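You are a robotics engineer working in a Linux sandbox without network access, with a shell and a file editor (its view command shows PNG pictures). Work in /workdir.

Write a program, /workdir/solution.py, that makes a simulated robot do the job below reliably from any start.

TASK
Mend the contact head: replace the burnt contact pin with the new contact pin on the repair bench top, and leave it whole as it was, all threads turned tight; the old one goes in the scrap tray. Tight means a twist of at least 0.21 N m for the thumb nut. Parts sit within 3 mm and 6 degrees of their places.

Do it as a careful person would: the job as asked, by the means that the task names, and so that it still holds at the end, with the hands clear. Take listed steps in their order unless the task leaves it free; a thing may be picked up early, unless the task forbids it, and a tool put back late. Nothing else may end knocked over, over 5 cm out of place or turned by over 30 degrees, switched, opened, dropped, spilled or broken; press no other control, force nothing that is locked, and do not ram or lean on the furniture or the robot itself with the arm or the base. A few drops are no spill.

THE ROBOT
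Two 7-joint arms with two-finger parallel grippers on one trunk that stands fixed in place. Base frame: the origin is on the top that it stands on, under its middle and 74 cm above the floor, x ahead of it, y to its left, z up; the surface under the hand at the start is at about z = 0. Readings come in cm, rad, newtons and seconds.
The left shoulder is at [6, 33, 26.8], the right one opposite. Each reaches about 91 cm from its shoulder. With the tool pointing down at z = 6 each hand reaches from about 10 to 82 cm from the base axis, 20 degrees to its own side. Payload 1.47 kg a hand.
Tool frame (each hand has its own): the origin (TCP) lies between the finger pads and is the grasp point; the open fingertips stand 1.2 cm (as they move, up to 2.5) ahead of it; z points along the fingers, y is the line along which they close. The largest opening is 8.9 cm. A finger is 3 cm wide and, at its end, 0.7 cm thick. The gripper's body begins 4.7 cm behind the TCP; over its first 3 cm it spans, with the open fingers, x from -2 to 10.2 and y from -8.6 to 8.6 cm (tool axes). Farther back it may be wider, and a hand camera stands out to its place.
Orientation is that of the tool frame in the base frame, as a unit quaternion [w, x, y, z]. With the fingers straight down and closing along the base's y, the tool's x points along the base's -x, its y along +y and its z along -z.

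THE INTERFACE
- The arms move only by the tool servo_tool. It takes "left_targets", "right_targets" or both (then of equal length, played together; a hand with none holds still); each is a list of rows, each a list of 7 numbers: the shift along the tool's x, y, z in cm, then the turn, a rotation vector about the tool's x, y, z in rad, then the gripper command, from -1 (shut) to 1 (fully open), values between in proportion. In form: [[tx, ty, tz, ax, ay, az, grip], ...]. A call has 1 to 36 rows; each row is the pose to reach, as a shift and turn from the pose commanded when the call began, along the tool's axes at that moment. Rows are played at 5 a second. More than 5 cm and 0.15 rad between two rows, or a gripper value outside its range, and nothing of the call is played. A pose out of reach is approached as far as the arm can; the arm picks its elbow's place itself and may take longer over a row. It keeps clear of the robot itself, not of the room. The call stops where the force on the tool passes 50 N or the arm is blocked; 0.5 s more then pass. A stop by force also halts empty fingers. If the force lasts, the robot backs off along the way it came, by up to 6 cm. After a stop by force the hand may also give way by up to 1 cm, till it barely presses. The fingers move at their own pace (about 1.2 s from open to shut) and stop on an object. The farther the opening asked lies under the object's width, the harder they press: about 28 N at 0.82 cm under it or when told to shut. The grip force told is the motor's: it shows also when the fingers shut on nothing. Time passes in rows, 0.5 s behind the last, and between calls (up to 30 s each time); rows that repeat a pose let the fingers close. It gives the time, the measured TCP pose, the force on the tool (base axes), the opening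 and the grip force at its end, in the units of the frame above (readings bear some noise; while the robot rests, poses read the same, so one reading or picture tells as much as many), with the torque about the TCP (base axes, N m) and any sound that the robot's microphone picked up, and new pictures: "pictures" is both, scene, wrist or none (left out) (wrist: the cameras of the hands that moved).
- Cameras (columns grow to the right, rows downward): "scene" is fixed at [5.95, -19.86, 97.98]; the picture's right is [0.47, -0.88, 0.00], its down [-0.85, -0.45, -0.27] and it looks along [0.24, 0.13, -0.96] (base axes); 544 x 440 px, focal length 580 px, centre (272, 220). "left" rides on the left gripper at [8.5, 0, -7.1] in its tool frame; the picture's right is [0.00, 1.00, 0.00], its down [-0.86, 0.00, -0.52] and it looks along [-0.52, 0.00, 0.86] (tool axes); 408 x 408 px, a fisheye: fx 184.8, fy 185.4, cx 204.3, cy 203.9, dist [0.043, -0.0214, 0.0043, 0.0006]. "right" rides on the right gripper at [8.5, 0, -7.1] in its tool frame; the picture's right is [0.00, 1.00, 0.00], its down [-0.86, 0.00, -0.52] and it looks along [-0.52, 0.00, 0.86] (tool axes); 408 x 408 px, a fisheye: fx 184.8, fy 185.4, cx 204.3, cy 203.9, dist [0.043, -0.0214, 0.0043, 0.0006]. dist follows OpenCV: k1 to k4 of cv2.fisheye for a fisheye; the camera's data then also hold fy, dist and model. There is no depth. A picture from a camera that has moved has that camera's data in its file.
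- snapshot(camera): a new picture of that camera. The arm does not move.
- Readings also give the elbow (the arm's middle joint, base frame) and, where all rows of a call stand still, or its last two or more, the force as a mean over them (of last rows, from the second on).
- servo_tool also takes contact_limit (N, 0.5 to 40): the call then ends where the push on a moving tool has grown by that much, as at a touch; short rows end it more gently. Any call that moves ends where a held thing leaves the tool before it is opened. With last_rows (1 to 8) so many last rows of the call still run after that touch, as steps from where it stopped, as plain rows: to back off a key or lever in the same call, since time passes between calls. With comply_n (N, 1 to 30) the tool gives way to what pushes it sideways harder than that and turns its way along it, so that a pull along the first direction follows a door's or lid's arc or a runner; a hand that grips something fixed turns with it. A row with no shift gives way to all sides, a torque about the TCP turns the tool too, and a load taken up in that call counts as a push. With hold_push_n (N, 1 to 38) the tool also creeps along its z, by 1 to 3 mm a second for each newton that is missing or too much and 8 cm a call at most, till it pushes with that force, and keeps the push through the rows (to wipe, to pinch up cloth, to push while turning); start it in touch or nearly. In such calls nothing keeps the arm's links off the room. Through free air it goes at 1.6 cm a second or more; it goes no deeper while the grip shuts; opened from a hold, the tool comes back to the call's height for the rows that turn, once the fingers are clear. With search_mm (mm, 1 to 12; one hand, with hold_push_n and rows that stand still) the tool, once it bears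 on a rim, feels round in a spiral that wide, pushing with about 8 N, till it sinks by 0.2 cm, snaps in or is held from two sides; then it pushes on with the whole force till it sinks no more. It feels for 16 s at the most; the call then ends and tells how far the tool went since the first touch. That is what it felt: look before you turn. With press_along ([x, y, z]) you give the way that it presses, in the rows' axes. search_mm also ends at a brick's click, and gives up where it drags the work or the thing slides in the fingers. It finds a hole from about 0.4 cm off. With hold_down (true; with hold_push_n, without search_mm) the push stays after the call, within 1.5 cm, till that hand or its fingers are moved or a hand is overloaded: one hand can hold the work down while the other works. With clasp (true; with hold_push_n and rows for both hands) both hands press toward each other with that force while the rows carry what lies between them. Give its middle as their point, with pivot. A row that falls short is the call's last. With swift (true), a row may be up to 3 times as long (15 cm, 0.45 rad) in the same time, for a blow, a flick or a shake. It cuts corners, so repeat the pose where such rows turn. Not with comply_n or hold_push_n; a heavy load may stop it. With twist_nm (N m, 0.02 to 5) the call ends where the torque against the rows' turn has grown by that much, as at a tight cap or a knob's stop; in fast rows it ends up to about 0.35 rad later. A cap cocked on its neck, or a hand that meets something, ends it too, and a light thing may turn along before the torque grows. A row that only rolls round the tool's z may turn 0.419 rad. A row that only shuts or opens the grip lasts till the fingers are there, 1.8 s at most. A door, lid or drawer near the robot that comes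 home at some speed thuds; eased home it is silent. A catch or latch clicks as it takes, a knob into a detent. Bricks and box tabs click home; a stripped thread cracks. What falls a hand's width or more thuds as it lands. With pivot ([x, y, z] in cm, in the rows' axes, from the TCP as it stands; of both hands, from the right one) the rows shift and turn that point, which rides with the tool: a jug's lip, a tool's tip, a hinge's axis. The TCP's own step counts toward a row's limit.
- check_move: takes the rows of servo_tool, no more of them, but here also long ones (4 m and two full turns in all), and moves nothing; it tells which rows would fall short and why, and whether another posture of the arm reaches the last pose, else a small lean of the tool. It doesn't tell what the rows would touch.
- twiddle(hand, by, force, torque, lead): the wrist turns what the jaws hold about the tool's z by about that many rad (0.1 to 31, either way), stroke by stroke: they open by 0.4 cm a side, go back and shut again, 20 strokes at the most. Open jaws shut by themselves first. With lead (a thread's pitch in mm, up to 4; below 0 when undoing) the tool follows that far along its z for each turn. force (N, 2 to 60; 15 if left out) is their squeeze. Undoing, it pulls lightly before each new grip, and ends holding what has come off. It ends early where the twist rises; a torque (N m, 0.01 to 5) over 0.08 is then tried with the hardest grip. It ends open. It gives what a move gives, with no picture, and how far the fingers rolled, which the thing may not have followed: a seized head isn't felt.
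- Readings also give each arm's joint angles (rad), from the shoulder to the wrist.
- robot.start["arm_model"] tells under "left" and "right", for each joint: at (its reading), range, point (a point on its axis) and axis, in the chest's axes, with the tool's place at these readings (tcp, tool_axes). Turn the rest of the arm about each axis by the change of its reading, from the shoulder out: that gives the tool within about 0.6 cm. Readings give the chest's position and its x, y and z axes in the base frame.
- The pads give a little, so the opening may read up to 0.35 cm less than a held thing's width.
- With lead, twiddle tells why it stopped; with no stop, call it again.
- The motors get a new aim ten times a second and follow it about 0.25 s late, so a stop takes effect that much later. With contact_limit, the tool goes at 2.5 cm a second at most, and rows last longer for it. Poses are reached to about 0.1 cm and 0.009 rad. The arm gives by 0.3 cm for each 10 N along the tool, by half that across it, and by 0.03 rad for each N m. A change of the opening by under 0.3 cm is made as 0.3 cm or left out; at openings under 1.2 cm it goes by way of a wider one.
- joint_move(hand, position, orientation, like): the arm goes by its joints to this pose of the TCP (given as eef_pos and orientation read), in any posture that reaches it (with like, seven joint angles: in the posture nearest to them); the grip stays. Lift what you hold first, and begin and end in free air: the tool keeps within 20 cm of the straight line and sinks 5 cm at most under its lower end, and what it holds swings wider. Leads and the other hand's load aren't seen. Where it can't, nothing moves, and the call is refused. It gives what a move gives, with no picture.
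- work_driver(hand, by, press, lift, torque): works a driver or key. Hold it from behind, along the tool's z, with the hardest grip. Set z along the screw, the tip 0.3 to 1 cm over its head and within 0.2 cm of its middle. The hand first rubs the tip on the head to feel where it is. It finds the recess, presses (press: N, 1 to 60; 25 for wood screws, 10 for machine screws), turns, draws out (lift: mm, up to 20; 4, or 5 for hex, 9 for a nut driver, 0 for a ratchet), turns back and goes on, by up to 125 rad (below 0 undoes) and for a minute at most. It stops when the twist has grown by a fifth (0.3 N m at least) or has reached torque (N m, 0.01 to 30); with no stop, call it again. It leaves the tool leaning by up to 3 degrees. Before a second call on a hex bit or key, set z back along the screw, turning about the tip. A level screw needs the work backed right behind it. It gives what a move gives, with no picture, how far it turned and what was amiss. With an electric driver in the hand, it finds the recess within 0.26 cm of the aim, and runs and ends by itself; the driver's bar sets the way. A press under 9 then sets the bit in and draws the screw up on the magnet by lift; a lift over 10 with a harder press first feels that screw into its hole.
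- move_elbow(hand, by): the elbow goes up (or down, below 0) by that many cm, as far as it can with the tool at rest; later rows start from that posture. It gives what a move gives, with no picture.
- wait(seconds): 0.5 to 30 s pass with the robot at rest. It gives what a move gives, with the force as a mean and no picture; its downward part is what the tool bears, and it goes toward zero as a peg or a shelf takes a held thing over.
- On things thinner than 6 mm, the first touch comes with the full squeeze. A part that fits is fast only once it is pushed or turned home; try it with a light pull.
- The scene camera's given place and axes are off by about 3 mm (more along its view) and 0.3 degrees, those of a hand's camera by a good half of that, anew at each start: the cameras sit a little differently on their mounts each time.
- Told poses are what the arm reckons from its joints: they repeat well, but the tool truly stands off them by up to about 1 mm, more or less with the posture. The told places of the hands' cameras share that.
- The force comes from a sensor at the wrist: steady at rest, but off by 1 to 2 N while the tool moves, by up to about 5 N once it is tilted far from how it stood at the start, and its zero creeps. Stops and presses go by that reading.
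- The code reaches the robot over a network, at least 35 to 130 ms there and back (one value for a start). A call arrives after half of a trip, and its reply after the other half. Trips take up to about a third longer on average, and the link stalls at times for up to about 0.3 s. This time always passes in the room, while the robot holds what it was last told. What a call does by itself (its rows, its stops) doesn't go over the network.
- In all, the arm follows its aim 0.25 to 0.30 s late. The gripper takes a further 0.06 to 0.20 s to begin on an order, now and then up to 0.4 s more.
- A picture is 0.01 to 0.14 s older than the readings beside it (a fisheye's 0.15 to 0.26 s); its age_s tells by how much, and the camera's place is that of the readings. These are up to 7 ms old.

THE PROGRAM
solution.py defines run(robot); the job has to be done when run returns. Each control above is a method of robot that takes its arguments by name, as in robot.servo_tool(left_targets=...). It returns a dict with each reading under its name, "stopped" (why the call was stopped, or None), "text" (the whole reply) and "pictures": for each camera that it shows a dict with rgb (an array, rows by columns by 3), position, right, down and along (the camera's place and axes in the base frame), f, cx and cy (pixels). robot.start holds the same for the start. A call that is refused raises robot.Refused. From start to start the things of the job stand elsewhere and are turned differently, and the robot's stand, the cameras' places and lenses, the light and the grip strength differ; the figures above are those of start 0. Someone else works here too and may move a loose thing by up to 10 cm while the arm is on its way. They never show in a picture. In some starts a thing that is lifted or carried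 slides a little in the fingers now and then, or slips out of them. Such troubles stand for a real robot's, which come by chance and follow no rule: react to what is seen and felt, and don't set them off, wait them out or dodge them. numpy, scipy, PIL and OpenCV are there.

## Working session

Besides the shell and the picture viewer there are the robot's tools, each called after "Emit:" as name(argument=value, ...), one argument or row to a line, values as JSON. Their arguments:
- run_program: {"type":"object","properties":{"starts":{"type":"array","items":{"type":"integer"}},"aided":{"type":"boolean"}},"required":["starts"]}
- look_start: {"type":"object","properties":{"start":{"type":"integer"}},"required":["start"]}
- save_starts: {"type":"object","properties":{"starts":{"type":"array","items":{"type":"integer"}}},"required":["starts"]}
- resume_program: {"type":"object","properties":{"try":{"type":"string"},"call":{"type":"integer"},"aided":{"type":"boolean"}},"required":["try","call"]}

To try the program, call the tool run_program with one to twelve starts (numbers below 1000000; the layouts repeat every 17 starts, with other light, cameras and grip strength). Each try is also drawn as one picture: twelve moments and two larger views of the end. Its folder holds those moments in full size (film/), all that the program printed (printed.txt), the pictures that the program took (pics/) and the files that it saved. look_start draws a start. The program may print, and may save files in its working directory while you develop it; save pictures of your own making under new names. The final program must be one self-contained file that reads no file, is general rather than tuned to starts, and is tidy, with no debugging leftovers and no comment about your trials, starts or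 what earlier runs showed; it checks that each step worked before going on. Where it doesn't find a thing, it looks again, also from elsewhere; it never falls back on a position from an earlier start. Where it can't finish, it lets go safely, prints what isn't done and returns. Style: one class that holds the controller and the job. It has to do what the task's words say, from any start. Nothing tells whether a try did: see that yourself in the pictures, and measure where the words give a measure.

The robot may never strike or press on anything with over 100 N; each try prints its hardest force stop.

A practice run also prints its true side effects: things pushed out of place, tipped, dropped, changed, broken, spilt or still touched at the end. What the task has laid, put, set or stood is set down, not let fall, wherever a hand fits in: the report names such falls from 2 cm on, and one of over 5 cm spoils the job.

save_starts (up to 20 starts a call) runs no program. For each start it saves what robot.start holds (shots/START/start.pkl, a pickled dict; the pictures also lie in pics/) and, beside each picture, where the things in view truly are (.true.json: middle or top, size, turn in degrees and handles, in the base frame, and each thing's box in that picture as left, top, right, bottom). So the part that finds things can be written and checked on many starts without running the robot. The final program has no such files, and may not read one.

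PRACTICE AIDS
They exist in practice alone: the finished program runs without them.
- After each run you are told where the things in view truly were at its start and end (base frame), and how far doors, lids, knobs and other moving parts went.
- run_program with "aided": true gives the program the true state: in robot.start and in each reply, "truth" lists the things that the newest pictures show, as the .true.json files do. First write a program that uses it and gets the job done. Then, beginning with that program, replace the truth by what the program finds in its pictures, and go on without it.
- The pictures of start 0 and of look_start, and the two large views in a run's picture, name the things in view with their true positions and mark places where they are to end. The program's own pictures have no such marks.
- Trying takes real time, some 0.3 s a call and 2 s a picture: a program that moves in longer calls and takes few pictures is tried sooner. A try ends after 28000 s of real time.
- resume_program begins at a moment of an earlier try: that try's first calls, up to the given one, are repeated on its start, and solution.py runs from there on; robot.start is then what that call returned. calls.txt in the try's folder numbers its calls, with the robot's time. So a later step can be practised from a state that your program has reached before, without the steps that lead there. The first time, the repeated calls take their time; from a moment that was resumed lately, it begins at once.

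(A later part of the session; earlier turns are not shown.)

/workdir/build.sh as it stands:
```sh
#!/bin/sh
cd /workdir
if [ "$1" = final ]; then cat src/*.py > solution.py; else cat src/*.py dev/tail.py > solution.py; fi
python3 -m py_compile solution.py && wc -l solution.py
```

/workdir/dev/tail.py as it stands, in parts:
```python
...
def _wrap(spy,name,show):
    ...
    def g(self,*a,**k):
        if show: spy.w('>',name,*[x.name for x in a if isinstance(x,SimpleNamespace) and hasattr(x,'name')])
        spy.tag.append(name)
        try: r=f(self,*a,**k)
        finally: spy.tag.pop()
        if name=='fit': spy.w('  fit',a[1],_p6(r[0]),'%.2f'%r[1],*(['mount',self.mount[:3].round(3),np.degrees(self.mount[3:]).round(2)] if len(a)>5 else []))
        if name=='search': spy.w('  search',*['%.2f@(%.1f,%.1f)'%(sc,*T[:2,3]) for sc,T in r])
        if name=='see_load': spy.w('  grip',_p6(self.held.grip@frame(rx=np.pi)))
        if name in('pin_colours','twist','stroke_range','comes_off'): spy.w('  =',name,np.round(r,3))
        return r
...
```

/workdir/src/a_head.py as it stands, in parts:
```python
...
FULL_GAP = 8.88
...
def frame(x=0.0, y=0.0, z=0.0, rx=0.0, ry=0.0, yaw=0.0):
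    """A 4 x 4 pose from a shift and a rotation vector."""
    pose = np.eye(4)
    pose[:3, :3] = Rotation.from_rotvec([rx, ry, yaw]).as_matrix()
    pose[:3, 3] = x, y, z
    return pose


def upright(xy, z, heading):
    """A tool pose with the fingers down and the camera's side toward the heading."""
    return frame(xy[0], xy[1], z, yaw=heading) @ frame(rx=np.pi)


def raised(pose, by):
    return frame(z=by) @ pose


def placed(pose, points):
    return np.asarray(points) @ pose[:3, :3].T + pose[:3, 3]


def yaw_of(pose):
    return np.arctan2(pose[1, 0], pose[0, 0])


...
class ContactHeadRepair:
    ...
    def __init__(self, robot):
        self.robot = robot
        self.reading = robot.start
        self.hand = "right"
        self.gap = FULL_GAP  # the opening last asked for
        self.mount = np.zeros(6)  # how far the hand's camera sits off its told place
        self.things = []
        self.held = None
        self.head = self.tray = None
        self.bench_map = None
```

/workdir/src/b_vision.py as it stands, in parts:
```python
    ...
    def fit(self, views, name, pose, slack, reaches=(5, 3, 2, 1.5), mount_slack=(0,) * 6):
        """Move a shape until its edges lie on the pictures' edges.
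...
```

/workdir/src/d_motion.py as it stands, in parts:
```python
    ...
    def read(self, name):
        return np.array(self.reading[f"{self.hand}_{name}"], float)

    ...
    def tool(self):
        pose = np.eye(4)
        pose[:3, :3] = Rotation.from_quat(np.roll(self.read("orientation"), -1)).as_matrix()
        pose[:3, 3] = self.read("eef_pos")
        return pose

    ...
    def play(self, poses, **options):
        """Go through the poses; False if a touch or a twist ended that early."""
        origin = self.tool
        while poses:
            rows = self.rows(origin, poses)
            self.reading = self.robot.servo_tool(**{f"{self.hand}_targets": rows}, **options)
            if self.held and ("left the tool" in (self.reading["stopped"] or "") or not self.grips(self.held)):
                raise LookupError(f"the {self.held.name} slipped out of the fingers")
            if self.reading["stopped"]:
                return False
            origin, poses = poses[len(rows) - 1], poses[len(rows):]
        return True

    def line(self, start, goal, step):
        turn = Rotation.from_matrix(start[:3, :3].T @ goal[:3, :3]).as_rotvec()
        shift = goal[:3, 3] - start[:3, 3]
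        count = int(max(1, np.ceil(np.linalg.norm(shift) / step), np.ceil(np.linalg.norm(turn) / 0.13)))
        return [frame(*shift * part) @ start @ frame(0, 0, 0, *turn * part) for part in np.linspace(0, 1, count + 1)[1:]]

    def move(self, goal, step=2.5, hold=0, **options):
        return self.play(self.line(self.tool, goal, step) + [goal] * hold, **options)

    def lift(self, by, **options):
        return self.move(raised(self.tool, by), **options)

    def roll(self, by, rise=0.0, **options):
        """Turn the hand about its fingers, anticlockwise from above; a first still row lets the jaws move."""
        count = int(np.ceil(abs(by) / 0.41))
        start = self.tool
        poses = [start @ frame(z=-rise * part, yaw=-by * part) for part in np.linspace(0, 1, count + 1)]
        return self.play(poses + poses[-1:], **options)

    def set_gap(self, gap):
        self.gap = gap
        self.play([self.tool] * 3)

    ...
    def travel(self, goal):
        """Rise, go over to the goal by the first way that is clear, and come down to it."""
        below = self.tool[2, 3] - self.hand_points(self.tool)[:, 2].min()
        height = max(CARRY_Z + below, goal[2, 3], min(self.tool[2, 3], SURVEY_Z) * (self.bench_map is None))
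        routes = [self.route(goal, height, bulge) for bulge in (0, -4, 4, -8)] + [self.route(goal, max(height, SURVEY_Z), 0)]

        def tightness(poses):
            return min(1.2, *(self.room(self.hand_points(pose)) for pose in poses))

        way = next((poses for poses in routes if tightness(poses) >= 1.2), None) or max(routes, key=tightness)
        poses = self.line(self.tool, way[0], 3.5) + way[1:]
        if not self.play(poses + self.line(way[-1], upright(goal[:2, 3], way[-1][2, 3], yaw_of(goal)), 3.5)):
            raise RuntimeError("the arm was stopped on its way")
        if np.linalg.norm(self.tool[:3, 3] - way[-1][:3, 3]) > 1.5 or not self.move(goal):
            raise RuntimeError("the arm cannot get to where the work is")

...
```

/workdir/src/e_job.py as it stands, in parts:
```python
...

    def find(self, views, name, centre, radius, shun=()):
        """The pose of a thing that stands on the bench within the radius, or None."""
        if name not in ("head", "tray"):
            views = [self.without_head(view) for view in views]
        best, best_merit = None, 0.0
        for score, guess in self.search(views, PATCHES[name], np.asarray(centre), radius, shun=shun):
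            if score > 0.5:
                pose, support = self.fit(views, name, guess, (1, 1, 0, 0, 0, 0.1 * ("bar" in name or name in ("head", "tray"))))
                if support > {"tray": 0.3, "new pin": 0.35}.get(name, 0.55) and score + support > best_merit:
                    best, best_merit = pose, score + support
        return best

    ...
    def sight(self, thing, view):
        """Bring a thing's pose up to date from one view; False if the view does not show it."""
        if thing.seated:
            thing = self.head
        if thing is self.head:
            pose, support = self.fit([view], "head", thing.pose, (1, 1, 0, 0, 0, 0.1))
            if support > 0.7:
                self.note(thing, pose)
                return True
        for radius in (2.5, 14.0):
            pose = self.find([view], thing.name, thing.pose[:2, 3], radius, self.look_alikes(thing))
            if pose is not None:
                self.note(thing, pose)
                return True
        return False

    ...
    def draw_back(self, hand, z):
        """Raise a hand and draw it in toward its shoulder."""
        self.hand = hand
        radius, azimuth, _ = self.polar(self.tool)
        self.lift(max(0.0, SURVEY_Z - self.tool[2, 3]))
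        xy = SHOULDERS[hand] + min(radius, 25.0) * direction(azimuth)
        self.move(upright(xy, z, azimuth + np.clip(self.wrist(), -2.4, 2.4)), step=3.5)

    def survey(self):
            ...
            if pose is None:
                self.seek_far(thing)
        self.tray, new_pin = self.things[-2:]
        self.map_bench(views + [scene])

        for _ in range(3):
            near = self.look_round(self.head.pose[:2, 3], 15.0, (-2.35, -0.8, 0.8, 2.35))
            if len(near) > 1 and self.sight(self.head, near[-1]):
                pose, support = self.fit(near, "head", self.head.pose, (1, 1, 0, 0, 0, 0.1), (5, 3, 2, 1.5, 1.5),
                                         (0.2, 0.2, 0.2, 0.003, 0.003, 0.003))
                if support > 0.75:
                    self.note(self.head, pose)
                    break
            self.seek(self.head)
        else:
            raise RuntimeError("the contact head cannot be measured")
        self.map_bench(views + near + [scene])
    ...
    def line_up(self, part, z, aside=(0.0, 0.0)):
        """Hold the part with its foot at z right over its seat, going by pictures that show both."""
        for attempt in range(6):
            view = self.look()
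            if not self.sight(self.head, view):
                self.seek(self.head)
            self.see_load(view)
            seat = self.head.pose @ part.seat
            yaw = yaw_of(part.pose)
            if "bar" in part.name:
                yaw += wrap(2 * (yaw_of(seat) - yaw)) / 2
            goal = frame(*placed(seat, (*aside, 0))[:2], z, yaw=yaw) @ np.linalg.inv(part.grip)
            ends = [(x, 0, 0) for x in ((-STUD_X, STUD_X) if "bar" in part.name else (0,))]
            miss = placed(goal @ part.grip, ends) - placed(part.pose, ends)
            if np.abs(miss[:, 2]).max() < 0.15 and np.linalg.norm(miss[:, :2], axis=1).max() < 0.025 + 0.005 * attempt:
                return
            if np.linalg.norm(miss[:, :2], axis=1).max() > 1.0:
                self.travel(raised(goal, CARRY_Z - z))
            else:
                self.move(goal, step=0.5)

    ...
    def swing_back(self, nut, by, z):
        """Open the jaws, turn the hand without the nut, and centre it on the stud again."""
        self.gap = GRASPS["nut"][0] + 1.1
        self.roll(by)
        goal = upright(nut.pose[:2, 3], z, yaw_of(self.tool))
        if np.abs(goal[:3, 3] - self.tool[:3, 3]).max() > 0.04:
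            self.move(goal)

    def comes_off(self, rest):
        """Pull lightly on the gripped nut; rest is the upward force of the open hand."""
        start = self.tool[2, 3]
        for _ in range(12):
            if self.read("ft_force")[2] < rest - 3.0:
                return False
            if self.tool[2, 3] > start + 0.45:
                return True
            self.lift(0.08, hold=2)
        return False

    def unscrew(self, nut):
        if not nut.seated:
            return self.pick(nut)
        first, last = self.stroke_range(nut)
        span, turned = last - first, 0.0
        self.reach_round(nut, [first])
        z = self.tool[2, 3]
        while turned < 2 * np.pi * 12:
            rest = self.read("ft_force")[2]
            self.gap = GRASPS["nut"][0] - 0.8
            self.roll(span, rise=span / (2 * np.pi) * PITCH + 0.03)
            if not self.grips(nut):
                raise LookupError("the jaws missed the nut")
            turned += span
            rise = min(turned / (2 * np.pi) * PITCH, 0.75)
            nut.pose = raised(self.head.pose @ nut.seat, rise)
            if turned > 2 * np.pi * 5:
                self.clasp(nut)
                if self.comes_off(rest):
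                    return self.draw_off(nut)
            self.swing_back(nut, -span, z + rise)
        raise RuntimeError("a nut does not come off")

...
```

```bash
cd /workdir && ls runs runs/013* runs/011*/ | head -60; grep -h -o "stopped in.*" -r runs/011_start0/*.txt | sort | uniq -c | head; sed -n 300,312p src/e_job.py; cat runs/014_start0/trace.txt | head -70
```

```text
runs:
002_start0
003_start0
004_start0
005_start0
006_start7
007_start2
008_start2
009_start0
010_start0
011_start0
012_start0
013_start0
013_start15
013_start2
014_start0
014_start2

runs/011_start0/:
calls.txt
film
film.png
log.pkl
pics
printed.txt
solution.py

runs/013_start0:
calls.txt
film
film.png
log.pkl
map.pkl
pics
printed.txt
solution.py
trace.txt

runs/013_start15:
calls.txt
film
film.png
log.pkl
map.pkl
pics
printed.txt
solution.py
trace.txt

runs/013_start2:
calls.txt
film
film.png
log.pkl
map.pkl
pics
printed.txt
solution.py
trace.txt
      9 stopped in ): the force on the tool changed by as much as was asked; the 
      1 stopped in ): the held thing left the tool; the commanded pose is now the
      3 stopped in d): the force on the tool changed by as much as was asked; the
      2 stopped in d): the torque grew by the amount asked; the commanded pose is
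                self.lift(depth - 0.3 - (self.tool @ part.grip)[2, 3], step=0.15, contact_limit=limit)
                height = (self.tool @ part.grip)[2, 3]
                if height < depth + 0.25:
                    part.seated = True
                    return
            self.lift(mouth + 0.6 - height, step=0.3)
        raise RuntimeError(f"the {part.name} does not go into its place")

    def carry(self, part, take, put):
        """Take a part and put it somewhere; when it gets away, find it and begin again."""
        for _ in range(5):
            try:
                take(part)
zero [0. 0. 0.] err [-0.04  0.   -0.05] [-3.  0. -0.] [ 0.539 -0.77   0.098  2.815  0.082  1.096 -0.871]
zero [0. 0. 0.] err [-0.02  0.02 -0.07] [-3.  0. -0.] [ 0.539 -0.77   0.098  2.815  0.082  1.096 -0.871]
zero [0. 0. 0.] err [-0.02  0.02 -0.06] [-3.  0. -0.] [ 0.539 -0.77   0.098  2.815  0.082  1.096 -0.871]
wait [-0.02  0.02 -0.06]
tiny [0.03 0.   0.  ] err [-0.05  0.02 -0.06] [-3.  0. -0.] [ 0.539 -0.77   0.098  2.815  0.082  1.096 -0.871]
tiny [0.06 0.   0.  ] err [-0.01 -0.06 -0.05] [-3.  0. -0.] [ 0.541 -0.77   0.101  2.815  0.084  1.096 -0.869]
tiny [0.09 0.   0.  ] err [ 0.01  0.06 -0.04] [-0.  0.  0.] [ 0.539 -0.764  0.101  2.812  0.084  1.094 -0.869]
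tiny [0.12 0.   0.  ] err [-0.02  0.05 -0.05] [-3.  0. -0.] [ 0.539 -0.764  0.101  2.812  0.084  1.094 -0.869]
tiny [0.15 0.   0.  ] err [-0.05  0.05 -0.05] [-3.  0. -0.] [ 0.539 -0.764  0.101  2.812  0.084  1.094 -0.869]
tiny [0.12 0.   0.  ] err [-0.02  0.05 -0.05] [-3.  0. -0.] [ 0.539 -0.764  0.101  2.812  0.084  1.094 -0.869]
tiny [0.09 0.   0.  ] err [ 0.01  0.05 -0.05] [-3.  0. -0.] [ 0.539 -0.764  0.101  2.812  0.084  1.094 -0.869]
tiny [0.06 0.   0.  ] err [ 0.04  0.05 -0.05] [-3.  0. -0.] [ 0.539 -0.764  0.101  2.812  0.084  1.094 -0.869]
tiny [0.03 0.   0.  ] err [-0.06  0.02 -0.03] [-1.  2. -0.] [ 0.539 -0.77   0.098  2.815  0.082  1.096 -0.871]
tiny [0. 0. 0.] err [-0.02  0.02 -0.03] [-3.  0. -0.] [ 0.539 -0.77   0.098  2.815  0.082  1.096 -0.871]
tiny [0.   0.03 0.  ] err [-0.02 -0.01 -0.03] [-3.  0. -0.] [ 0.539 -0.77   0.098  2.815  0.082  1.096 -0.871]
tiny [0.   0.06 0.  ] err [-0.02 -0.04 -0.03] [-3.  0. -0.] [ 0.539 -0.77   0.098  2.815  0.082  1.096 -0.871]
tiny [0.   0.09 0.  ] err [ 0.03  0.02 -0.04] [-0.  0.  0.] [ 0.538 -0.764  0.098  2.813  0.082  1.094 -0.871]
tiny [0.   0.12 0.  ] err [ 0.03 -0.01 -0.04] [-3.  0. -0.] [ 0.538 -0.764  0.098  2.813  0.082  1.094 -0.871]
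tiny [0.   0.15 0.  ] err [-0.06  0.02 -0.03] [-3.  0. -0.] [ 0.536 -0.766  0.096  2.813  0.08   1.094 -0.874]
tiny [0.   0.12 0.  ] err [-0.05  0.05 -0.04] [-3.  0. -0.] [ 0.536 -0.766  0.096  2.813  0.08   1.094 -0.874]
tiny [0.   0.09 0.  ] err [-0.05  0.08 -0.03] [-3.  0. -0.] [ 0.536 -0.764  0.096  2.813  0.08   1.094 -0.874]
tiny [0.   0.06 0.  ] err [ 0.05  0.04 -0.  ] [-3.  0. -0.] [ 0.539 -0.764  0.098  2.813  0.082  1.094 -0.871]
tiny [0.   0.03 0.  ] err [-0.01  0.01 -0.02] [-3.  0. -0.] [ 0.539 -0.77   0.098  2.815  0.082  1.096 -0.871]
tiny [0. 0. 0.] err [-0.01  0.04 -0.01] [-3.  0. -0.] [ 0.539 -0.77   0.098  2.815  0.082  1.096 -0.871]
down [0.   0.   0.15] err [-0.01  0.02 -0.06] [-0.  0.  0.] [ 0.539 -0.768  0.098  2.819  0.082  1.093 -0.871]
down [0.  0.  0.3] err [-0.01  0.   -0.08] [-0.  0.  0.] [ 0.539 -0.766  0.099  2.82   0.082  1.087 -0.871]
down [0.   0.   0.45] err [-0.01  0.02 -0.03] [-0.  0.  0.] [ 0.539 -0.763  0.099  2.826  0.084  1.08  -0.871]
down [0.  0.  0.6] err [-0.    0.01 -0.06] [-3.  0. -0.] [ 0.539 -0.761  0.099  2.827  0.084  1.075 -0.871]
down [0.   0.   0.75] err [-0.01  0.01 -0.1 ] [-0.  0.  0.] [ 0.539 -0.759  0.099  2.831  0.084  1.072 -0.871]
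down [0.  0.  0.9] err [ 0.    0.03 -0.04] [-0.  0.  0.] [ 0.539 -0.756  0.099  2.834  0.084  1.063 -0.871]
down [0.   0.   1.05] err [-0.02 -0.   -0.07] [-0.  0.  0.] [ 0.539 -0.756  0.101  2.838  0.084  1.059 -0.871]
down [0.  0.  1.2] err [-0.05  0.    0.01] [-0.  0.  0.] [ 0.541 -0.752  0.101  2.843  0.086  1.052 -0.871]
down [0.   0.   1.35] err [-0.04  0.   -0.02] [-0.  0.  0.] [ 0.541 -0.75   0.101  2.847  0.086  1.047 -0.871]
down [0.  0.  1.5] err [-0.02  0.04 -0.09] [-0.  0.  0.] [ 0.541 -0.749  0.101  2.848  0.086  1.042 -0.871]
up [ 0.  0. -0.] err [-0.03  0.01 -0.  ] [-1.  2. -0.] [ 0.539 -0.771  0.098  2.817  0.082  1.094 -0.869]
down3 [0.  0.  0.5] err [-0.02  0.01 -0.06] [-0.  0.  0.] [ 0.541 -0.763  0.099  2.826  0.082  1.08  -0.869]
down3 [0. 0. 1.] err [ 0.01  0.03 -0.1 ] [-0.  0.  0.] [ 0.541 -0.754  0.099  2.834  0.084  1.061 -0.871]
down3 [0.  0.  1.5] err [-0.02  0.01 -0.03] [-0.  0.  0.] [ 0.541 -0.747  0.101  2.848  0.086  1.042 -0.871]
up [ 0.  0. -0.] err [ 0.01  0.01 -0.02] [-1.  2. -0.] [ 0.541 -0.77   0.098  2.815  0.08   1.094 -0.869]
downC [0.  0.  0.5] err [ 0.01  0.06 -0.07] [-0.  0.  0.] [ 0.541 -0.761  0.098  2.824  0.082  1.079 -0.869]
downC [0. 0. 1.] err [ 0.01  0.06 -0.11] [-0.  0.  0.] [ 0.541 -0.754  0.099  2.836  0.082  1.061 -0.869]
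downC [0.  0.  1.5] err [-0.06  0.02 -0.05] [-0.  0.  0.] [ 0.541 -0.749  0.099  2.848  0.084  1.042 -0.871]
up [ 0.  0. -0.] err [-0.03  0.03 -0.03] [-1.  2. -0.] [ 0.541 -0.77   0.096  2.817  0.08   1.094 -0.869]
downC [0.  0.  1.5] err [-0.04  0.03 -0.06] [-0.  0.  0.] [ 0.543 -0.747  0.099  2.848  0.084  1.042 -0.869]
up [ 0.  0. -0.] err [-0.    0.05 -0.06] [-1.  2. -0.] [ 0.541 -0.77   0.096  2.815  0.08   1.094 -0.869]
downC [0.  0.  1.5] err [-0.05  0.02 -0.03] [-0.  0.  0.] [ 0.543 -0.747  0.098  2.848  0.082  1.042 -0.869]
up [ 0.  0. -0.] err [-0.02  0.06 -0.05] [-1.  2. -0.] [ 0.543 -0.77   0.094  2.817  0.079  1.094 -0.869]
downC [0.  0.  1.5] err [-0.08  0.03 -0.02] [-0.  0.  0.] [ 0.545 -0.749  0.098  2.85   0.082  1.042 -0.869]
up [0. 0. 1.] err [-0.06  0.02 -0.05] [-1.  2. -0.] [ 0.543 -0.757  0.096  2.838  0.08   1.059 -0.869]
downC [0.  0.  1.5] err [-0.08  0.03 -0.1 ] [-0.  0.  0.] [ 0.545 -0.749  0.096  2.848  0.082  1.044 -0.869]
up [0. 0. 1.] err [-0.01  0.09 -0.1 ] [-1.  2. -0.] [ 0.543 -0.756  0.096  2.836  0.08   1.059 -0.869]
downC [0.  0.  1.5] err [-0.03  0.04 -0.05] [-0.  0.  0.] [ 0.545 -0.747  0.096  2.848  0.082  1.042 -0.869]
up [0. 0. 1.] err [-0.06  0.04 -0.1 ] [-1.  2. -0.] [ 0.545 -0.759  0.096  2.838  0.08   1.061 -0.869]
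downC [0.  0.  1.5] err [-0.05  0.04 -0.07] [-0.  0.  0.] [ 0.545 -0.747  0.096  2.847  0.08   1.042 -0.869]
up [0.04 0.   1.  ] err [ 0.02  0.01 -0.06] [-1.  2. -0.] [ 0.546 -0.756  0.098  2.838  0.082  1.059 -0.866]
downC [0.04 0.   1.5 ] err [-0.02  0.01 -0.07] [-0.  0.  0.] [ 0.546 -0.747  0.098  2.847  0.082  1.042 -0.867]
up [0.08 0.   1.  ] err [-0.02  0.08 -0.05] [-1.  2. -0.] [ 0.545 -0.75   0.096  2.836  0.08   1.058 -0.866]
downC [0.08 0.   1.5 ] err [-0.04  0.04 -0.07] [-0.  0.  0.] [ 0.546 -0.744  0.098  2.847  0.082  1.04  -0.866]
up [0.12 0.   1.  ] err [-0.01  0.01 -0.08] [-1.  2. -0.] [ 0.546 -0.754  0.098  2.836  0.082  1.058 -0.866]
downC [0.12 0.   1.5 ] err [-0.04  0.01 -0.05] [-0.  0.  0.] [ 0.546 -0.744  0.098  2.847  0.082  1.04  -0.866]
wait [-0.03  0.02 -0.07]
```

```bash
cd /workdir && python3 - <<'E'
import re
def sub(f,a,b,n=1):
    s=open(f).read(); assert s.count(a)>=1,(f,a); open(f,'w').write(s.replace(a,b) if n==0 else s.replace(a,b,n))
sub('dev/tail.py',"np.round(r,3))","np.round(np.asarray(r,float),3))")
sub('src/a_head.py',"""        self.gap = FULL_GAP  # the opening last asked for
""","""        self.aim = self.tool  # the pose last asked for, which later rows count from
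        self.gap = FULL_GAP  # the opening last asked for
""")
sub('src/d_motion.py','''        origin = self.tool
        while poses:
            rows = self.rows(origin, poses)
            self.reading = self.robot.servo_tool(**{f"{self.hand}_targets": rows}, **options)
''','''        while poses:
            rows = self.rows(self.aim, poses)
            self.reading = self.robot.servo_tool(**{f"{self.hand}_targets": rows}, **options)
            self.track_aim(poses[len(rows) - 1])
''')
sub('src/d_motion.py','''            origin, poses = poses[len(rows) - 1], poses[len(rows):]
        return True
''','''            poses = poses[len(rows):]
        return True

    def track_aim(self, pose):
        """Keep count of the commanded pose; the scattering readings only correct its drift."""
        error = np.linalg.inv(pose) @ self.tool
        shift, turn = error[:3, 3], Rotation.from_matrix(error[:3, :3]).as_rotvec()
        afresh = self.reading["stopped"] or np.linalg.norm(shift) > 0.8 or np.linalg.norm(turn) > 0.1
        self.aim = pose @ frame(*np.r_[shift, turn] * (1.0 if afresh else 0.3))
''')
sub('src/d_motion.py',"self.line(self.tool, goal, step)","self.line(self.aim, goal, step)")
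sub('src/d_motion.py',"self.move(raised(self.tool, by)","self.move(raised(self.aim, by)")
sub('src/d_motion.py',"        start = self.tool\n        poses = [start @","        start = self.aim\n        poses = [start @")
sub('src/d_motion.py',"self.play([self.tool] * 3)","self.play([self.aim] * 3)")
sub('src/d_motion.py',"self.line(self.tool, way[0], 3.5)","self.line(self.aim, way[0], 3.5)")
sub('src/e_job.py',"        self.hand = hand\n","        self.hand = hand\n        self.aim = self.tool\n")
sub('src/e_job.py',"""(1, 1, 0, 0, 0, 0.1 * ("bar" in name or name in ("head", "tray"))))""","self.slack(name))")
sub('src/e_job.py',"""    def find(self, views""","""    def slack(self, name):
        \"\"\"How far a thing on the bench may be off a rough pose; its height is known once the camera is measured.\"\"\"
        return 1, 1, 0.04 if self.mount.any() else 0.3, 0, 0, 0 if name == "nut" or "pin" in name else 0.1

    def find(self, views""")
sub('src/e_job.py',"""self.fit([view], "head", thing.pose, (1, 1, 0, 0, 0, 0.1))""","""self.fit([view], "head", grounded(thing.pose), self.slack("head"))""")
sub('src/e_job.py',"""self.fit(near, "head", self.head.pose, (1""","""self.fit(near, "head", grounded(self.head.pose), (1""")
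sub('src/a_head.py',"def placed(","def grounded(pose):\n    return frame(*pose[:2, 3], yaw=yaw_of(pose))\n\n\ndef placed(")
sub('src/e_job.py',"""        goal = upright(nut.pose[:2, 3], z, yaw_of(self.tool))
        if np.abs(goal[:3, 3] - self.tool[:3, 3]).max() > 0.04:
            self.move(goal)""","""        goal = upright(nut.pose[:2, 3], z, yaw_of(self.aim))
        if np.abs(goal[:3, 3] - self.aim[:3, 3]).max() > 0.04:
            self.move(goal)""")
sub('src/e_job.py',"        z = self.tool[2, 3]\n","        z = self.aim[2, 3]\n",0)
sub('src/e_job.py',"        start = self.tool[2, 3]\n        for _ in range(12)","        start = self.tool[2, 3]\n        for _ in range(12)")
sub('src/e_job.py',"0.025 + 0.005 * attempt","0.04 + 0.01 * attempt")
E
./build.sh
```

```text
1142 solution.py
```

Emit:
run_program(
  starts=[0,2,15],
  aided=true,
)

```text
start 0: the program ran to its end; ended at 664 s after 437 calls; force stops 0; side effects: none; picture: runs/015_start0/film.png
truly, at the start (base frame, cm): contact pin middle [24.0, -15.8, 6.3], turned -45.0 degrees; contact pin middle [26.0, -17.8, 6.3], turned -45.0 degrees; contact pin middle [45.5, -11.5, 3.1], turned -67.0 degrees; guide bar middle [26.0, -17.8, 6.1], turned -45.0 degrees; clamp bar middle [26.0, -17.8, 7.0], turned -45.0 degrees; thumb nut middle [20.6, -12.4, 8.1], turned -45.0 degrees; thumb nut middle [31.4, -23.2, 8.1], turned -45.0 degrees; burnt contact pin middle [28.0, -19.8, 6.3], turned -45.0 degrees; scrap tray top [19.0, 4.8, 0.4], turned -45.0 degrees; leaflet middle [55.3, 3.8, 13.3], turned -49.0 degrees; contact head body middle [26.0, -17.8, 4.6], turned -45.0 degrees; scrap tray middle [19.0, 4.8, 1.3], turned -45.0 degrees
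truly, at the end (base frame, cm): contact pin middle [24.1, -15.8, 6.3], turned -45.0 degrees; contact pin middle [26.1, -17.8, 6.3], turned -45.0 degrees; contact pin middle [28.1, -19.8, 6.3], turned 0.0 degrees; guide bar middle [26.1, -17.8, 6.1], turned 135.0 degrees; clamp bar middle [26.1, -17.8, 7.0], turned -45.0 degrees; thumb nut middle [13.3, -6.4, 0.8], turned -83.0 degrees; thumb nut middle [34.8, -34.4, 0.8], turned -179.0 degrees; burnt contact pin middle [19.0, 4.8, 3.5], turned 0.0 degrees; scrap tray top [19.0, 4.9, 0.4], turned -45.0 degrees; contact head body middle [26.0, -17.8, 4.6], turned -45.0 degrees; leaflet middle [55.3, 3.8, 13.3], turned -49.0 degrees
the nut slipped out of the fingers: trying again
not done: the nut does not stay in one place
calls 437 pics 86 clock 664.1 real 660

start 2: the program ran to its end; ended at 898 s after 590 calls; force stops 0; side effects: none; picture: runs/015_start2/film.png
truly, at the start (base frame, cm): contact pin middle [20.8, 16.8, 6.3], turned -90.0 degrees; contact pin middle [20.8, 14.0, 6.3], turned -90.0 degrees; contact pin middle [19.0, -16.0, 3.1], turned 9.0 degrees; guide bar middle [20.8, 14.0, 6.1], turned -90.0 degrees; clamp bar middle [20.8, 14.0, 7.0], turned -90.0 degrees; thumb nut middle [20.8, 21.6, 8.1], turned -90.0 degrees; thumb nut middle [20.8, 6.4, 8.1], turned -90.0 degrees; burnt contact pin middle [20.8, 11.2, 6.3], turned -90.0 degrees; scrap tray top [31.8, 35.0, 0.4], turned -90.0 degrees; leaflet middle [56.1, 21.9, 13.3], turned -91.0 degrees; scrap tray middle [31.8, 35.0, 1.3], turned -90.0 degrees; contact head body middle [20.8, 14.0, 4.6], turned -90.0 degrees
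truly, at the end (base frame, cm): contact pin middle [20.8, 17.0, 6.3], turned -91.0 degrees; contact pin middle [20.8, 14.2, 6.3], turned -91.0 degrees; contact pin middle [20.8, 11.4, 6.3], turned 31.0 degrees; guide bar middle [20.9, 14.2, 6.1], turned -91.0 degrees; clamp bar middle [20.9, 14.2, 7.0], turned 89.0 degrees; thumb nut middle [34.4, 21.7, 0.8], turned -103.0 degrees; thumb nut middle [20.6, 6.6, 8.1], turned -122.0 degrees; burnt contact pin middle [31.7, 35.0, 3.5], turned -33.0 degrees; scrap tray top [31.8, 35.0, 0.4], turned -90.0 degrees; contact head body middle [20.8, 14.2, 4.6], turned -91.0 degrees; scrap tray middle [31.8, 35.0, 1.3], turned -90.0 degrees; leaflet middle [56.1, 21.9, 13.3], turned -91.0 degrees
not done: a nut does not get tight
calls 590 pics 55 clock 898.3 real 1194

start 15: the program ran to its end; ended at 899 s after 604 calls; force stops 0; side effects: none; picture: runs/015_start15/film.png
truly, at the start (base frame, cm): contact pin middle [20.8, -3.2, 6.3], turned -90.0 degrees; contact pin middle [20.8, -6.0, 6.3], turned -90.0 degrees; contact pin middle [10.7, -13.5, 3.1], turned -143.0 degrees; guide bar middle [20.8, -6.0, 6.1], turned -90.0 degrees; clamp bar middle [20.8, -6.0, 7.0], turned -90.0 degrees; thumb nut middle [20.8, 1.6, 8.1], turned -90.0 degrees; thumb nut middle [20.8, -13.6, 8.1], turned -90.0 degrees; burnt contact pin middle [20.8, -8.8, 6.3], turned -90.0 degrees; scrap tray top [34.1, -12.9, 0.4], turned 91.0 degrees; leaflet middle [54.4, -11.0, 13.3], turned -89.0 degrees; scrap tray middle [34.1, -12.9, 1.3], turned 91.0 degrees; contact head body middle [20.8, -6.0, 4.6], turned -90.0 degrees
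truly, at the end (base frame, cm): contact pin middle [21.1, -3.2, 6.3], turned -90.0 degrees; contact pin middle [21.0, -6.0, 6.3], turned -91.0 degrees; contact pin middle [21.0, -8.8, 6.3], turned 127.0 degrees; guide bar middle [21.1, -6.0, 6.1], turned -91.0 degrees; clamp bar middle [21.0, -6.0, 7.0], turned -91.0 degrees; thumb nut middle [20.9, 10.6, 0.8], turned 157.0 degrees; thumb nut middle [20.9, -13.6, 8.1], turned -12.0 degrees; burnt contact pin middle [34.2, -12.9, 3.5], turned -112.0 degrees; scrap tray top [34.1, -12.9, 0.4], turned 91.0 degrees; contact head body middle [21.0, -6.0, 4.6], turned -91.0 degrees; scrap tray middle [34.1, -12.9, 1.3], turned 91.0 degrees; leaflet middle [54.4, -11.0, 13.3], turned -89.0 degrees
not done: a nut does not get tight
calls 604 pics 57 clock 899.0 real 1204
```

```bash
cd /workdir && grep -n "screw_on" runs/015_start2/trace.txt; n=$(grep -n "> screw_on" runs/015_start2/trace.txt | head -1 | cut -d: -f1); tail -n +$n runs/015_start2/trace.txt | cut -c1-170 | sed 's/servo//' | head -120
```

```text
437:> screw_on nut
> screw_on nut
    = stroke_range [-3.762  1.638]
  > insert nut
    #297 493  31 [20.86, 6.45, 13.62] F [0.8, -1.0, -0.5] Tz -0.02 gap 3.0 23.7 J7 2.26 
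    #298 494  1 [20.86, 6.45, 13.62] F [0.8, -0.8, -0.5] Tz -0.02 gap 3.0 23.5 J7 2.25 
      #300 PIC 50
         TRUE thumb nut [20.8, 6.5, 11.8] 0 0 [11.0, 12.6]
      fit head [20.78 14.05 -0.04|0.0 0.0 90.1] 0.95
        fit nut [20.87 6.59 11.01|-0.3 -0.4 93.6] 1.00
      grip [0.13 0.01 2.61|-0.2 0.3 -0.0]
    > line_up nut
        #302 PIC 51
        fit head [20.78 14.05 -0.04|0.0 0.0 90.1] 0.95
          fit nut [20.86 6.58 11.00|-0.3 -0.4 93.6] 1.00
        grip [0.12 0.00 2.62|-0.2 0.3 -0.0]
      #303 498  3 [20.84, 6.42, 12.19] F [0.5, -0.7, -0.2] Tz -0.02 gap 3.0 23.4 J7 2.25 
        #305 PIC 52
           TRUE thumb nut [20.8, 6.5, 10.3] 0 0 [9.6, 11.1]
        fit head [20.78 14.06 -0.02|0.0 0.0 90.1] 0.95
          fit nut [20.84 6.51 9.54|-0.0 0.1 93.6] 0.94
        grip [0.10 0.01 2.63|-0.2 0.4 -0.0]
      #306 500  1 [20.84, 6.43, 12.17] F [0.7, -0.8, -0.4] Tz -0.02 gap 3.0 23.3 J7 2.25 
        #308 PIC 53
        fit head [20.78 14.06 -0.02|0.0 0.0 90.1] 0.96
          fit nut [20.84 6.51 9.54|-0.0 0.1 93.6] 1.00
        grip [0.10 0.01 2.63|-0.2 0.4 -0.0]
      #309 502  1 [20.75, 6.35, 12.15] F [0.7, -0.6, -0.5] Tz -0.02 gap 3.0 23.6 J7 2.25 
        #311 PIC 54
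        fit head [20.79 14.04 -0.04|0.0 0.0 90.1] 0.95
          fit nut [20.76 6.46 9.51|-0.0 0.1 93.6] 1.00
        grip [0.13 0.01 2.64|-0.2 0.4 -0.0]
    #312 506  11 [20.74, 6.37, 10.73] F [1.3, -1.7, -2.7] Tz -0.02 gap 3.0 23.7 J7 2.25  row 11 (left hand): changed by as much as was asked
  #313 508  3 [20.74, 6.37, 10.73] F [0.7, -0.6, 0.0] Tz -0.01 gap 4.28 0.0 J7 2.25 
  #314 509  3 [20.74, 6.37, 10.73] F [0.6, -0.7, -0.1] Tz -0.01 gap 4.28 0.0 J7 2.25 
  #315 510  1 [20.85, 6.46, 10.77] F [0.6, -0.3, -0.2] Tz -0.02 gap 4.28 0.0 J7 2.25 
  #316 515  16 [20.71, 6.46, 10.62] F [-3.6, 0.0, 2.1] Tz 0.0 gap 3.0 22.0 J7 -2.67 
  #317 519  16 [20.82, 6.47, 10.71] F [0.6, -0.5, -0.1] Tz -0.03 gap 4.08 0.0 J7 2.26 
  #318 524  16 [20.72, 6.45, 10.59] F [-2.9, -2.2, 1.0] Tz 0.0 gap 2.96 21.7 J7 -2.67 
  #319 529  16 [20.87, 6.47, 10.53] F [0.8, -0.8, 0.2] Tz -0.02 gap 4.08 0.0 J7 2.26 
  #320 534  16 [20.72, 6.44, 10.41] F [-2.2, -2.5, 0.6] Tz 0.01 gap 2.92 22.5 J7 -2.68 
  #321 538  16 [20.84, 6.45, 10.48] F [0.7, -0.7, 0.0] Tz -0.02 gap 4.12 0.0 J7 2.26 
  #322 539  1 [20.85, 6.44, 10.36] F [0.7, -0.7, 0.0] Tz -0.02 gap 4.12 0.0 J7 2.26 
  #323 544  16 [20.74, 6.44, 10.26] F [-2.5, -2.5, 0.0] Tz 0.01 gap 2.96 22.1 J7 -2.67 
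  #324 548  16 [20.79, 6.44, 10.29] F [0.7, -0.4, 0.1] Tz -0.02 gap 4.12 0.1 J7 2.27 
  #325 554  16 [20.74, 6.42, 10.21] F [-2.4, -2.6, 0.0] Tz 0.01 gap 3.0 21.5 J7 -2.67 
  #326 558  16 [20.84, 6.41, 10.22] F [0.8, -0.8, 0.0] Tz -0.02 gap 4.16 0.0 J7 2.27 
  #327 563  16 [20.74, 6.44, 10.08] F [-2.6, -1.9, 0.6] Tz 0.02 gap 2.96 22.1 J7 -2.67 
  #328 568  16 [20.83, 6.42, 10.11] F [0.7, -0.5, -0.2] Tz -0.02 gap 4.12 0.0 J7 2.27 
  #329 572  16 [20.76, 6.43, 10.0] F [-2.7, -1.9, 0.8] Tz 0.01 gap 2.92 21.8 J7 -2.67 
  #330 577  16 [20.81, 6.48, 9.96] F [0.7, -0.7, 0.1] Tz -0.02 gap 4.12 0.1 J7 2.28 
  #331 578  1 [20.85, 6.38, 10.03] F [0.8, -0.4, -0.1] Tz -0.02 gap 4.12 0.1 J7 2.28 
  #332 580  16 [20.74, 6.42, 9.99] F [0.0, 1.6, 1.4] Tz -0.13 gap 2.96 21.0 J7 1.61  row 5 (left hand): the torque grew by the amount asked
  #333 582  4 [20.74, 6.39, 10.04] F [0.6, -0.4, -0.3] Tz -0.01 gap 4.12 0.0 J7 2.29 
  #334 583  1 [20.74, 6.4, 10.03] F [0.7, -0.5, -0.2] Tz -0.02 gap 4.12 0.1 J7 2.29 
  > tighten nut
      #335 584 wait 0 [20.74, 6.39, 10.03] F [0.7, -0.5, -0.2] Tz -0.02 gap 4.12 0.0 J7 2.29 
      #336 585 wait 0 [20.74, 6.39, 10.03] F [0.7, -0.5, -0.2] Tz -0.02 gap 4.12 0.1 J7 2.29 
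      #337 586 wait 0 [20.74, 6.39, 10.03] F [0.6, -0.4, -0.2] Tz -0.02 gap 4.12 0.0 J7 2.29 
      = twist -0.02
    #338 588  3 [20.74, 6.43, 10.02] F [-0.6, 0.1, 0.0] Tz -0.02 gap 2.92 28.1 J7 2.29 
    #339 589  3 [20.74, 6.43, 10.02] F [-0.1, -0.5, 0.2] Tz 0.27 gap 2.92 28.1 J7 2.18 
      #340 590 wait 0 [20.74, 6.43, 10.02] F [-0.4, 0.3, 2.0] Tz 0.1 gap 2.92 27.8 J7 2.18 
      #341 592 wait 0 [20.74, 6.43, 10.01] F [2.0, -2.6, 0.1] Tz 0.09 gap 2.92 28.4 J7 2.18 
      #342 593 wait 0 [20.74, 6.43, 10.01] F [-0.4, 0.2, 1.8] Tz 0.04 gap 2.92 27.6 J7 2.18 
      = twist 0.077
    #343 594  3 [20.74, 6.45, 10.0] F [1.0, -0.8, 0.2] Tz 0.35 gap 2.96 27.8 J7 2.08 
      #344 595 wait 0 [20.74, 6.45, 9.99] F [0.1, 1.6, 1.7] Tz 0.05 gap 2.96 27.8 J7 2.08 
      #345 596 wait 0 [20.74, 6.45, 9.99] F [0.6, 1.1, 1.6] Tz 0.11 gap 2.96 27.4 J7 2.08 
      #346 597 wait 0 [20.74, 6.45, 9.99] F [2.4, -1.9, 0.1] Tz 0.11 gap 2.96 27.6 J7 2.07 
      = twist 0.09
    #347 598  3 [20.77, 6.48, 10.0] F [-0.3, 2.6, 1.5] Tz 0.19 gap 3.0 28.3 J7 1.97 
    #348 600  3 [20.74, 6.43, 10.0] F [0.0, -1.9, 0.4] Tz 0.0 gap 2.96 27.8 J7 1.86 
    #349 601  3 [20.76, 6.47, 10.02] F [2.1, -0.2, 0.2] Tz 0.24 gap 2.92 27.8 J7 1.76 
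      #350 602 wait 0 [20.76, 6.47, 10.02] F [1.2, -1.6, 0.1] Tz 0.04 gap 2.96 27.8 J7 1.76 
      #351 603 wait 0 [20.77, 6.47, 10.02] F [0.8, -0.5, 0.1] Tz -0.1 gap 2.96 28.2 J7 1.75 
      #352 604 wait 0 [20.77, 6.47, 10.02] F [0.4, -0.2, 0.3] Tz -0.11 gap 2.96 27.5 J7 1.75 
      = twist -0.057
    #353 606  3 [20.78, 6.5, 10.0] F [1.0, -0.6, 0.4] Tz 0.28 gap 2.96 28.4 J7 1.65 
      #354 607 wait 0 [20.78, 6.5, 10.0] F [1.2, -0.3, 0.2] Tz 0.16 gap 2.96 27.9 J7 1.65 
      #355 608 wait 0 [20.78, 6.49, 10.0] F [2.2, -2.0, 0.3] Tz 0.07 gap 2.96 27.9 J7 1.65 
      #356 609 wait 0 [20.78, 6.49, 10.0] F [2.9, -2.5, 0.4] Tz 0.04 gap 2.96 28.2 J7 1.65 
      = twist 0.09
    #357 610  3 [20.82, 6.53, 9.99] F [2.9, 0.0, 0.0] Tz 0.19 gap 3.0 27.7 J7 1.54 
    #358 612  3 [20.78, 6.47, 10.0] F [1.6, -3.2, 0.1] Tz 0.05 gap 2.96 27.8 J7 1.44 
    #359 613  3 [20.83, 6.5, 10.02] F [2.6, -1.0, 0.2] Tz 0.32 gap 2.96 28.0 J7 1.33 
      #360 614 wait 0 [20.83, 6.5, 10.02] F [3.7, -2.2, 0.2] Tz 0.17 gap 2.96 28.1 J7 1.33 
      #361 616 wait 0 [20.83, 6.5, 10.02] F [2.5, 0.9, 0.2] Tz 0.07 gap 2.96 28.0 J7 1.33 
      #362 617 wait 0 [20.82, 6.5, 10.02] F [2.7, 0.0, 0.1] Tz 0.15 gap 2.96 27.9 J7 1.33 
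      = twist 0.13
    #363 618  3 [20.87, 6.47, 10.0] F [3.5, -1.2, 0.2] Tz 0.21 gap 3.0 28.1 J7 1.23 
    #364 619  3 [20.8, 6.43, 10.0] F [2.0, 0.3, 0.4] Tz 0.1 gap 2.96 27.7 J7 1.11 
    #365 620  3 [20.82, 6.43, 10.01] F [1.1, -1.4, 0.2] Tz 0.18 gap 2.96 28.1 J7 1.01 
    #366 622  3 [20.8, 6.42, 10.0] F [0.9, -1.3, 0.1] Tz 0.22 gap 3.0 27.4 J7 0.90 
    #367 623  3 [20.85, 6.41, 9.99] F [2.7, -1.7, 0.1] Tz 0.17 gap 2.96 28.1 J7 0.79 
    #368 624  3 [20.84, 6.4, 10.01] F [1.6, -3.0, -0.4] Tz 0.28 gap 2.92 27.7 J7 0.68 
      #369 625 wait 0 [20.84, 6.4, 10.01] F [1.5, -2.5, 0.0] Tz 0.16 gap 2.92 28.4 J7 0.67 
      #370 626 wait 0 [20.84, 6.4, 10.01] F [1.2, -2.5, -0.3] Tz 0.1 gap 2.92 27.9 J7 0.67 
      #371 627 wait 0 [20.84, 6.4, 10.01] F [0.9, -2.5, -0.2] Tz 0.08 gap 2.92 27.6 J7 0.67 
      = twist 0.113
    #372 629  3 [20.82, 6.38, 10.02] F [2.9, -2.7, 0.2] Tz 0.25 gap 2.96 27.6 J7 0.57 
      #373 630 wait 0 [20.82, 6.38, 10.02] F [2.8, -2.6, 0.1] Tz 0.18 gap 2.96 27.5 J7 0.57 
      #374 631 wait 0 [20.82, 6.38, 10.02] F [2.8, -2.6, 0.2] Tz 0.13 gap 2.96 27.9 J7 0.57 
      #375 632 wait 0 [20.82, 6.38, 10.02] F [3.0, -2.6, 0.2] Tz 0.09 gap 2.96 27.7 J7 0.57 
      = twist 0.133
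    #376 633  3 [20.81, 6.35, 10.01] F [2.1, -3.8, 0.2] Tz 0.19 gap 3.0 28.1 J7 0.46 
    #377 634  3 [20.81, 6.3, 9.99] F [-0.6, -4.0, 0.0] Tz 0.12 gap 2.96 27.8 J7 0.35 
    #378 636  3 [20.81, 6.27, 10.01] F [-0.6, -5.8, 0.2] Tz 0.33 gap 2.96 27.8 J7 0.24 
      #379 637 wait 0 [20.81, 6.27, 10.01] F [-0.3, -5.4, 0.4] Tz 0.13 gap 2.96 27.6 J7 0.24 
      #380 638 wait 0 [20.81, 6.26, 10.01] F [-0.3, -5.9, 0.3] Tz 0.12 gap 2.96 27.8 J7 0.24 
      #381 639 wait 0 [20.81, 6.27, 10.01] F [-0.4, -5.7, 0.3] Tz 0.11 gap 2.96 28.5 J7 0.24 
      = twist 0.12
    #382 640  3 [20.77, 6.26, 10.01] F [-0.7, -5.5, 0.3] Tz 0.29 gap 3.0 28.1 J7 0.13 
      #383 641 wait 0 [20.77, 6.26, 10.01] F [-0.8, -5.5, 0.3] Tz 0.19 gap 3.0 28.5 J7 0.13 
      #384 642 wait 0 [20.77, 6.26, 10.01] F [-0.7, -5.4, 0.3] Tz 0.14 gap 3.0 28.1 J7 0.13 
      #385 644 wait 0 [20.77, 6.26, 10.01] F [-0.5, -5.3, 0.3] Tz 0.1 gap 3.0 27.9 J7 0.13 
      = twist 0.143
  #386 647  8 [20.82, 6.42, 10.11] F [0.9, -0.1, 0.1] Tz -0.02 gap 4.12 0.0 J7 2.28 
  #387 648  1 [20.77, 6.51, 10.07] F [0.9, -0.5, 0.2] Tz -0.02 gap 4.12 0.1 J7 2.27 
  #388 650  16 [20.6, 6.51, 9.99] F [1.6, -0.5, 0.3] Tz -0.13 gap 3.0 21.7 J7 2.26  row 3 (left hand): the torque grew by the amount asked
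  #389 651  3 [20.59, 6.5, 10.11] F [0.8, -0.3, 0.1] Tz -0.01 gap 4.16 0.0 J7 2.28 
```

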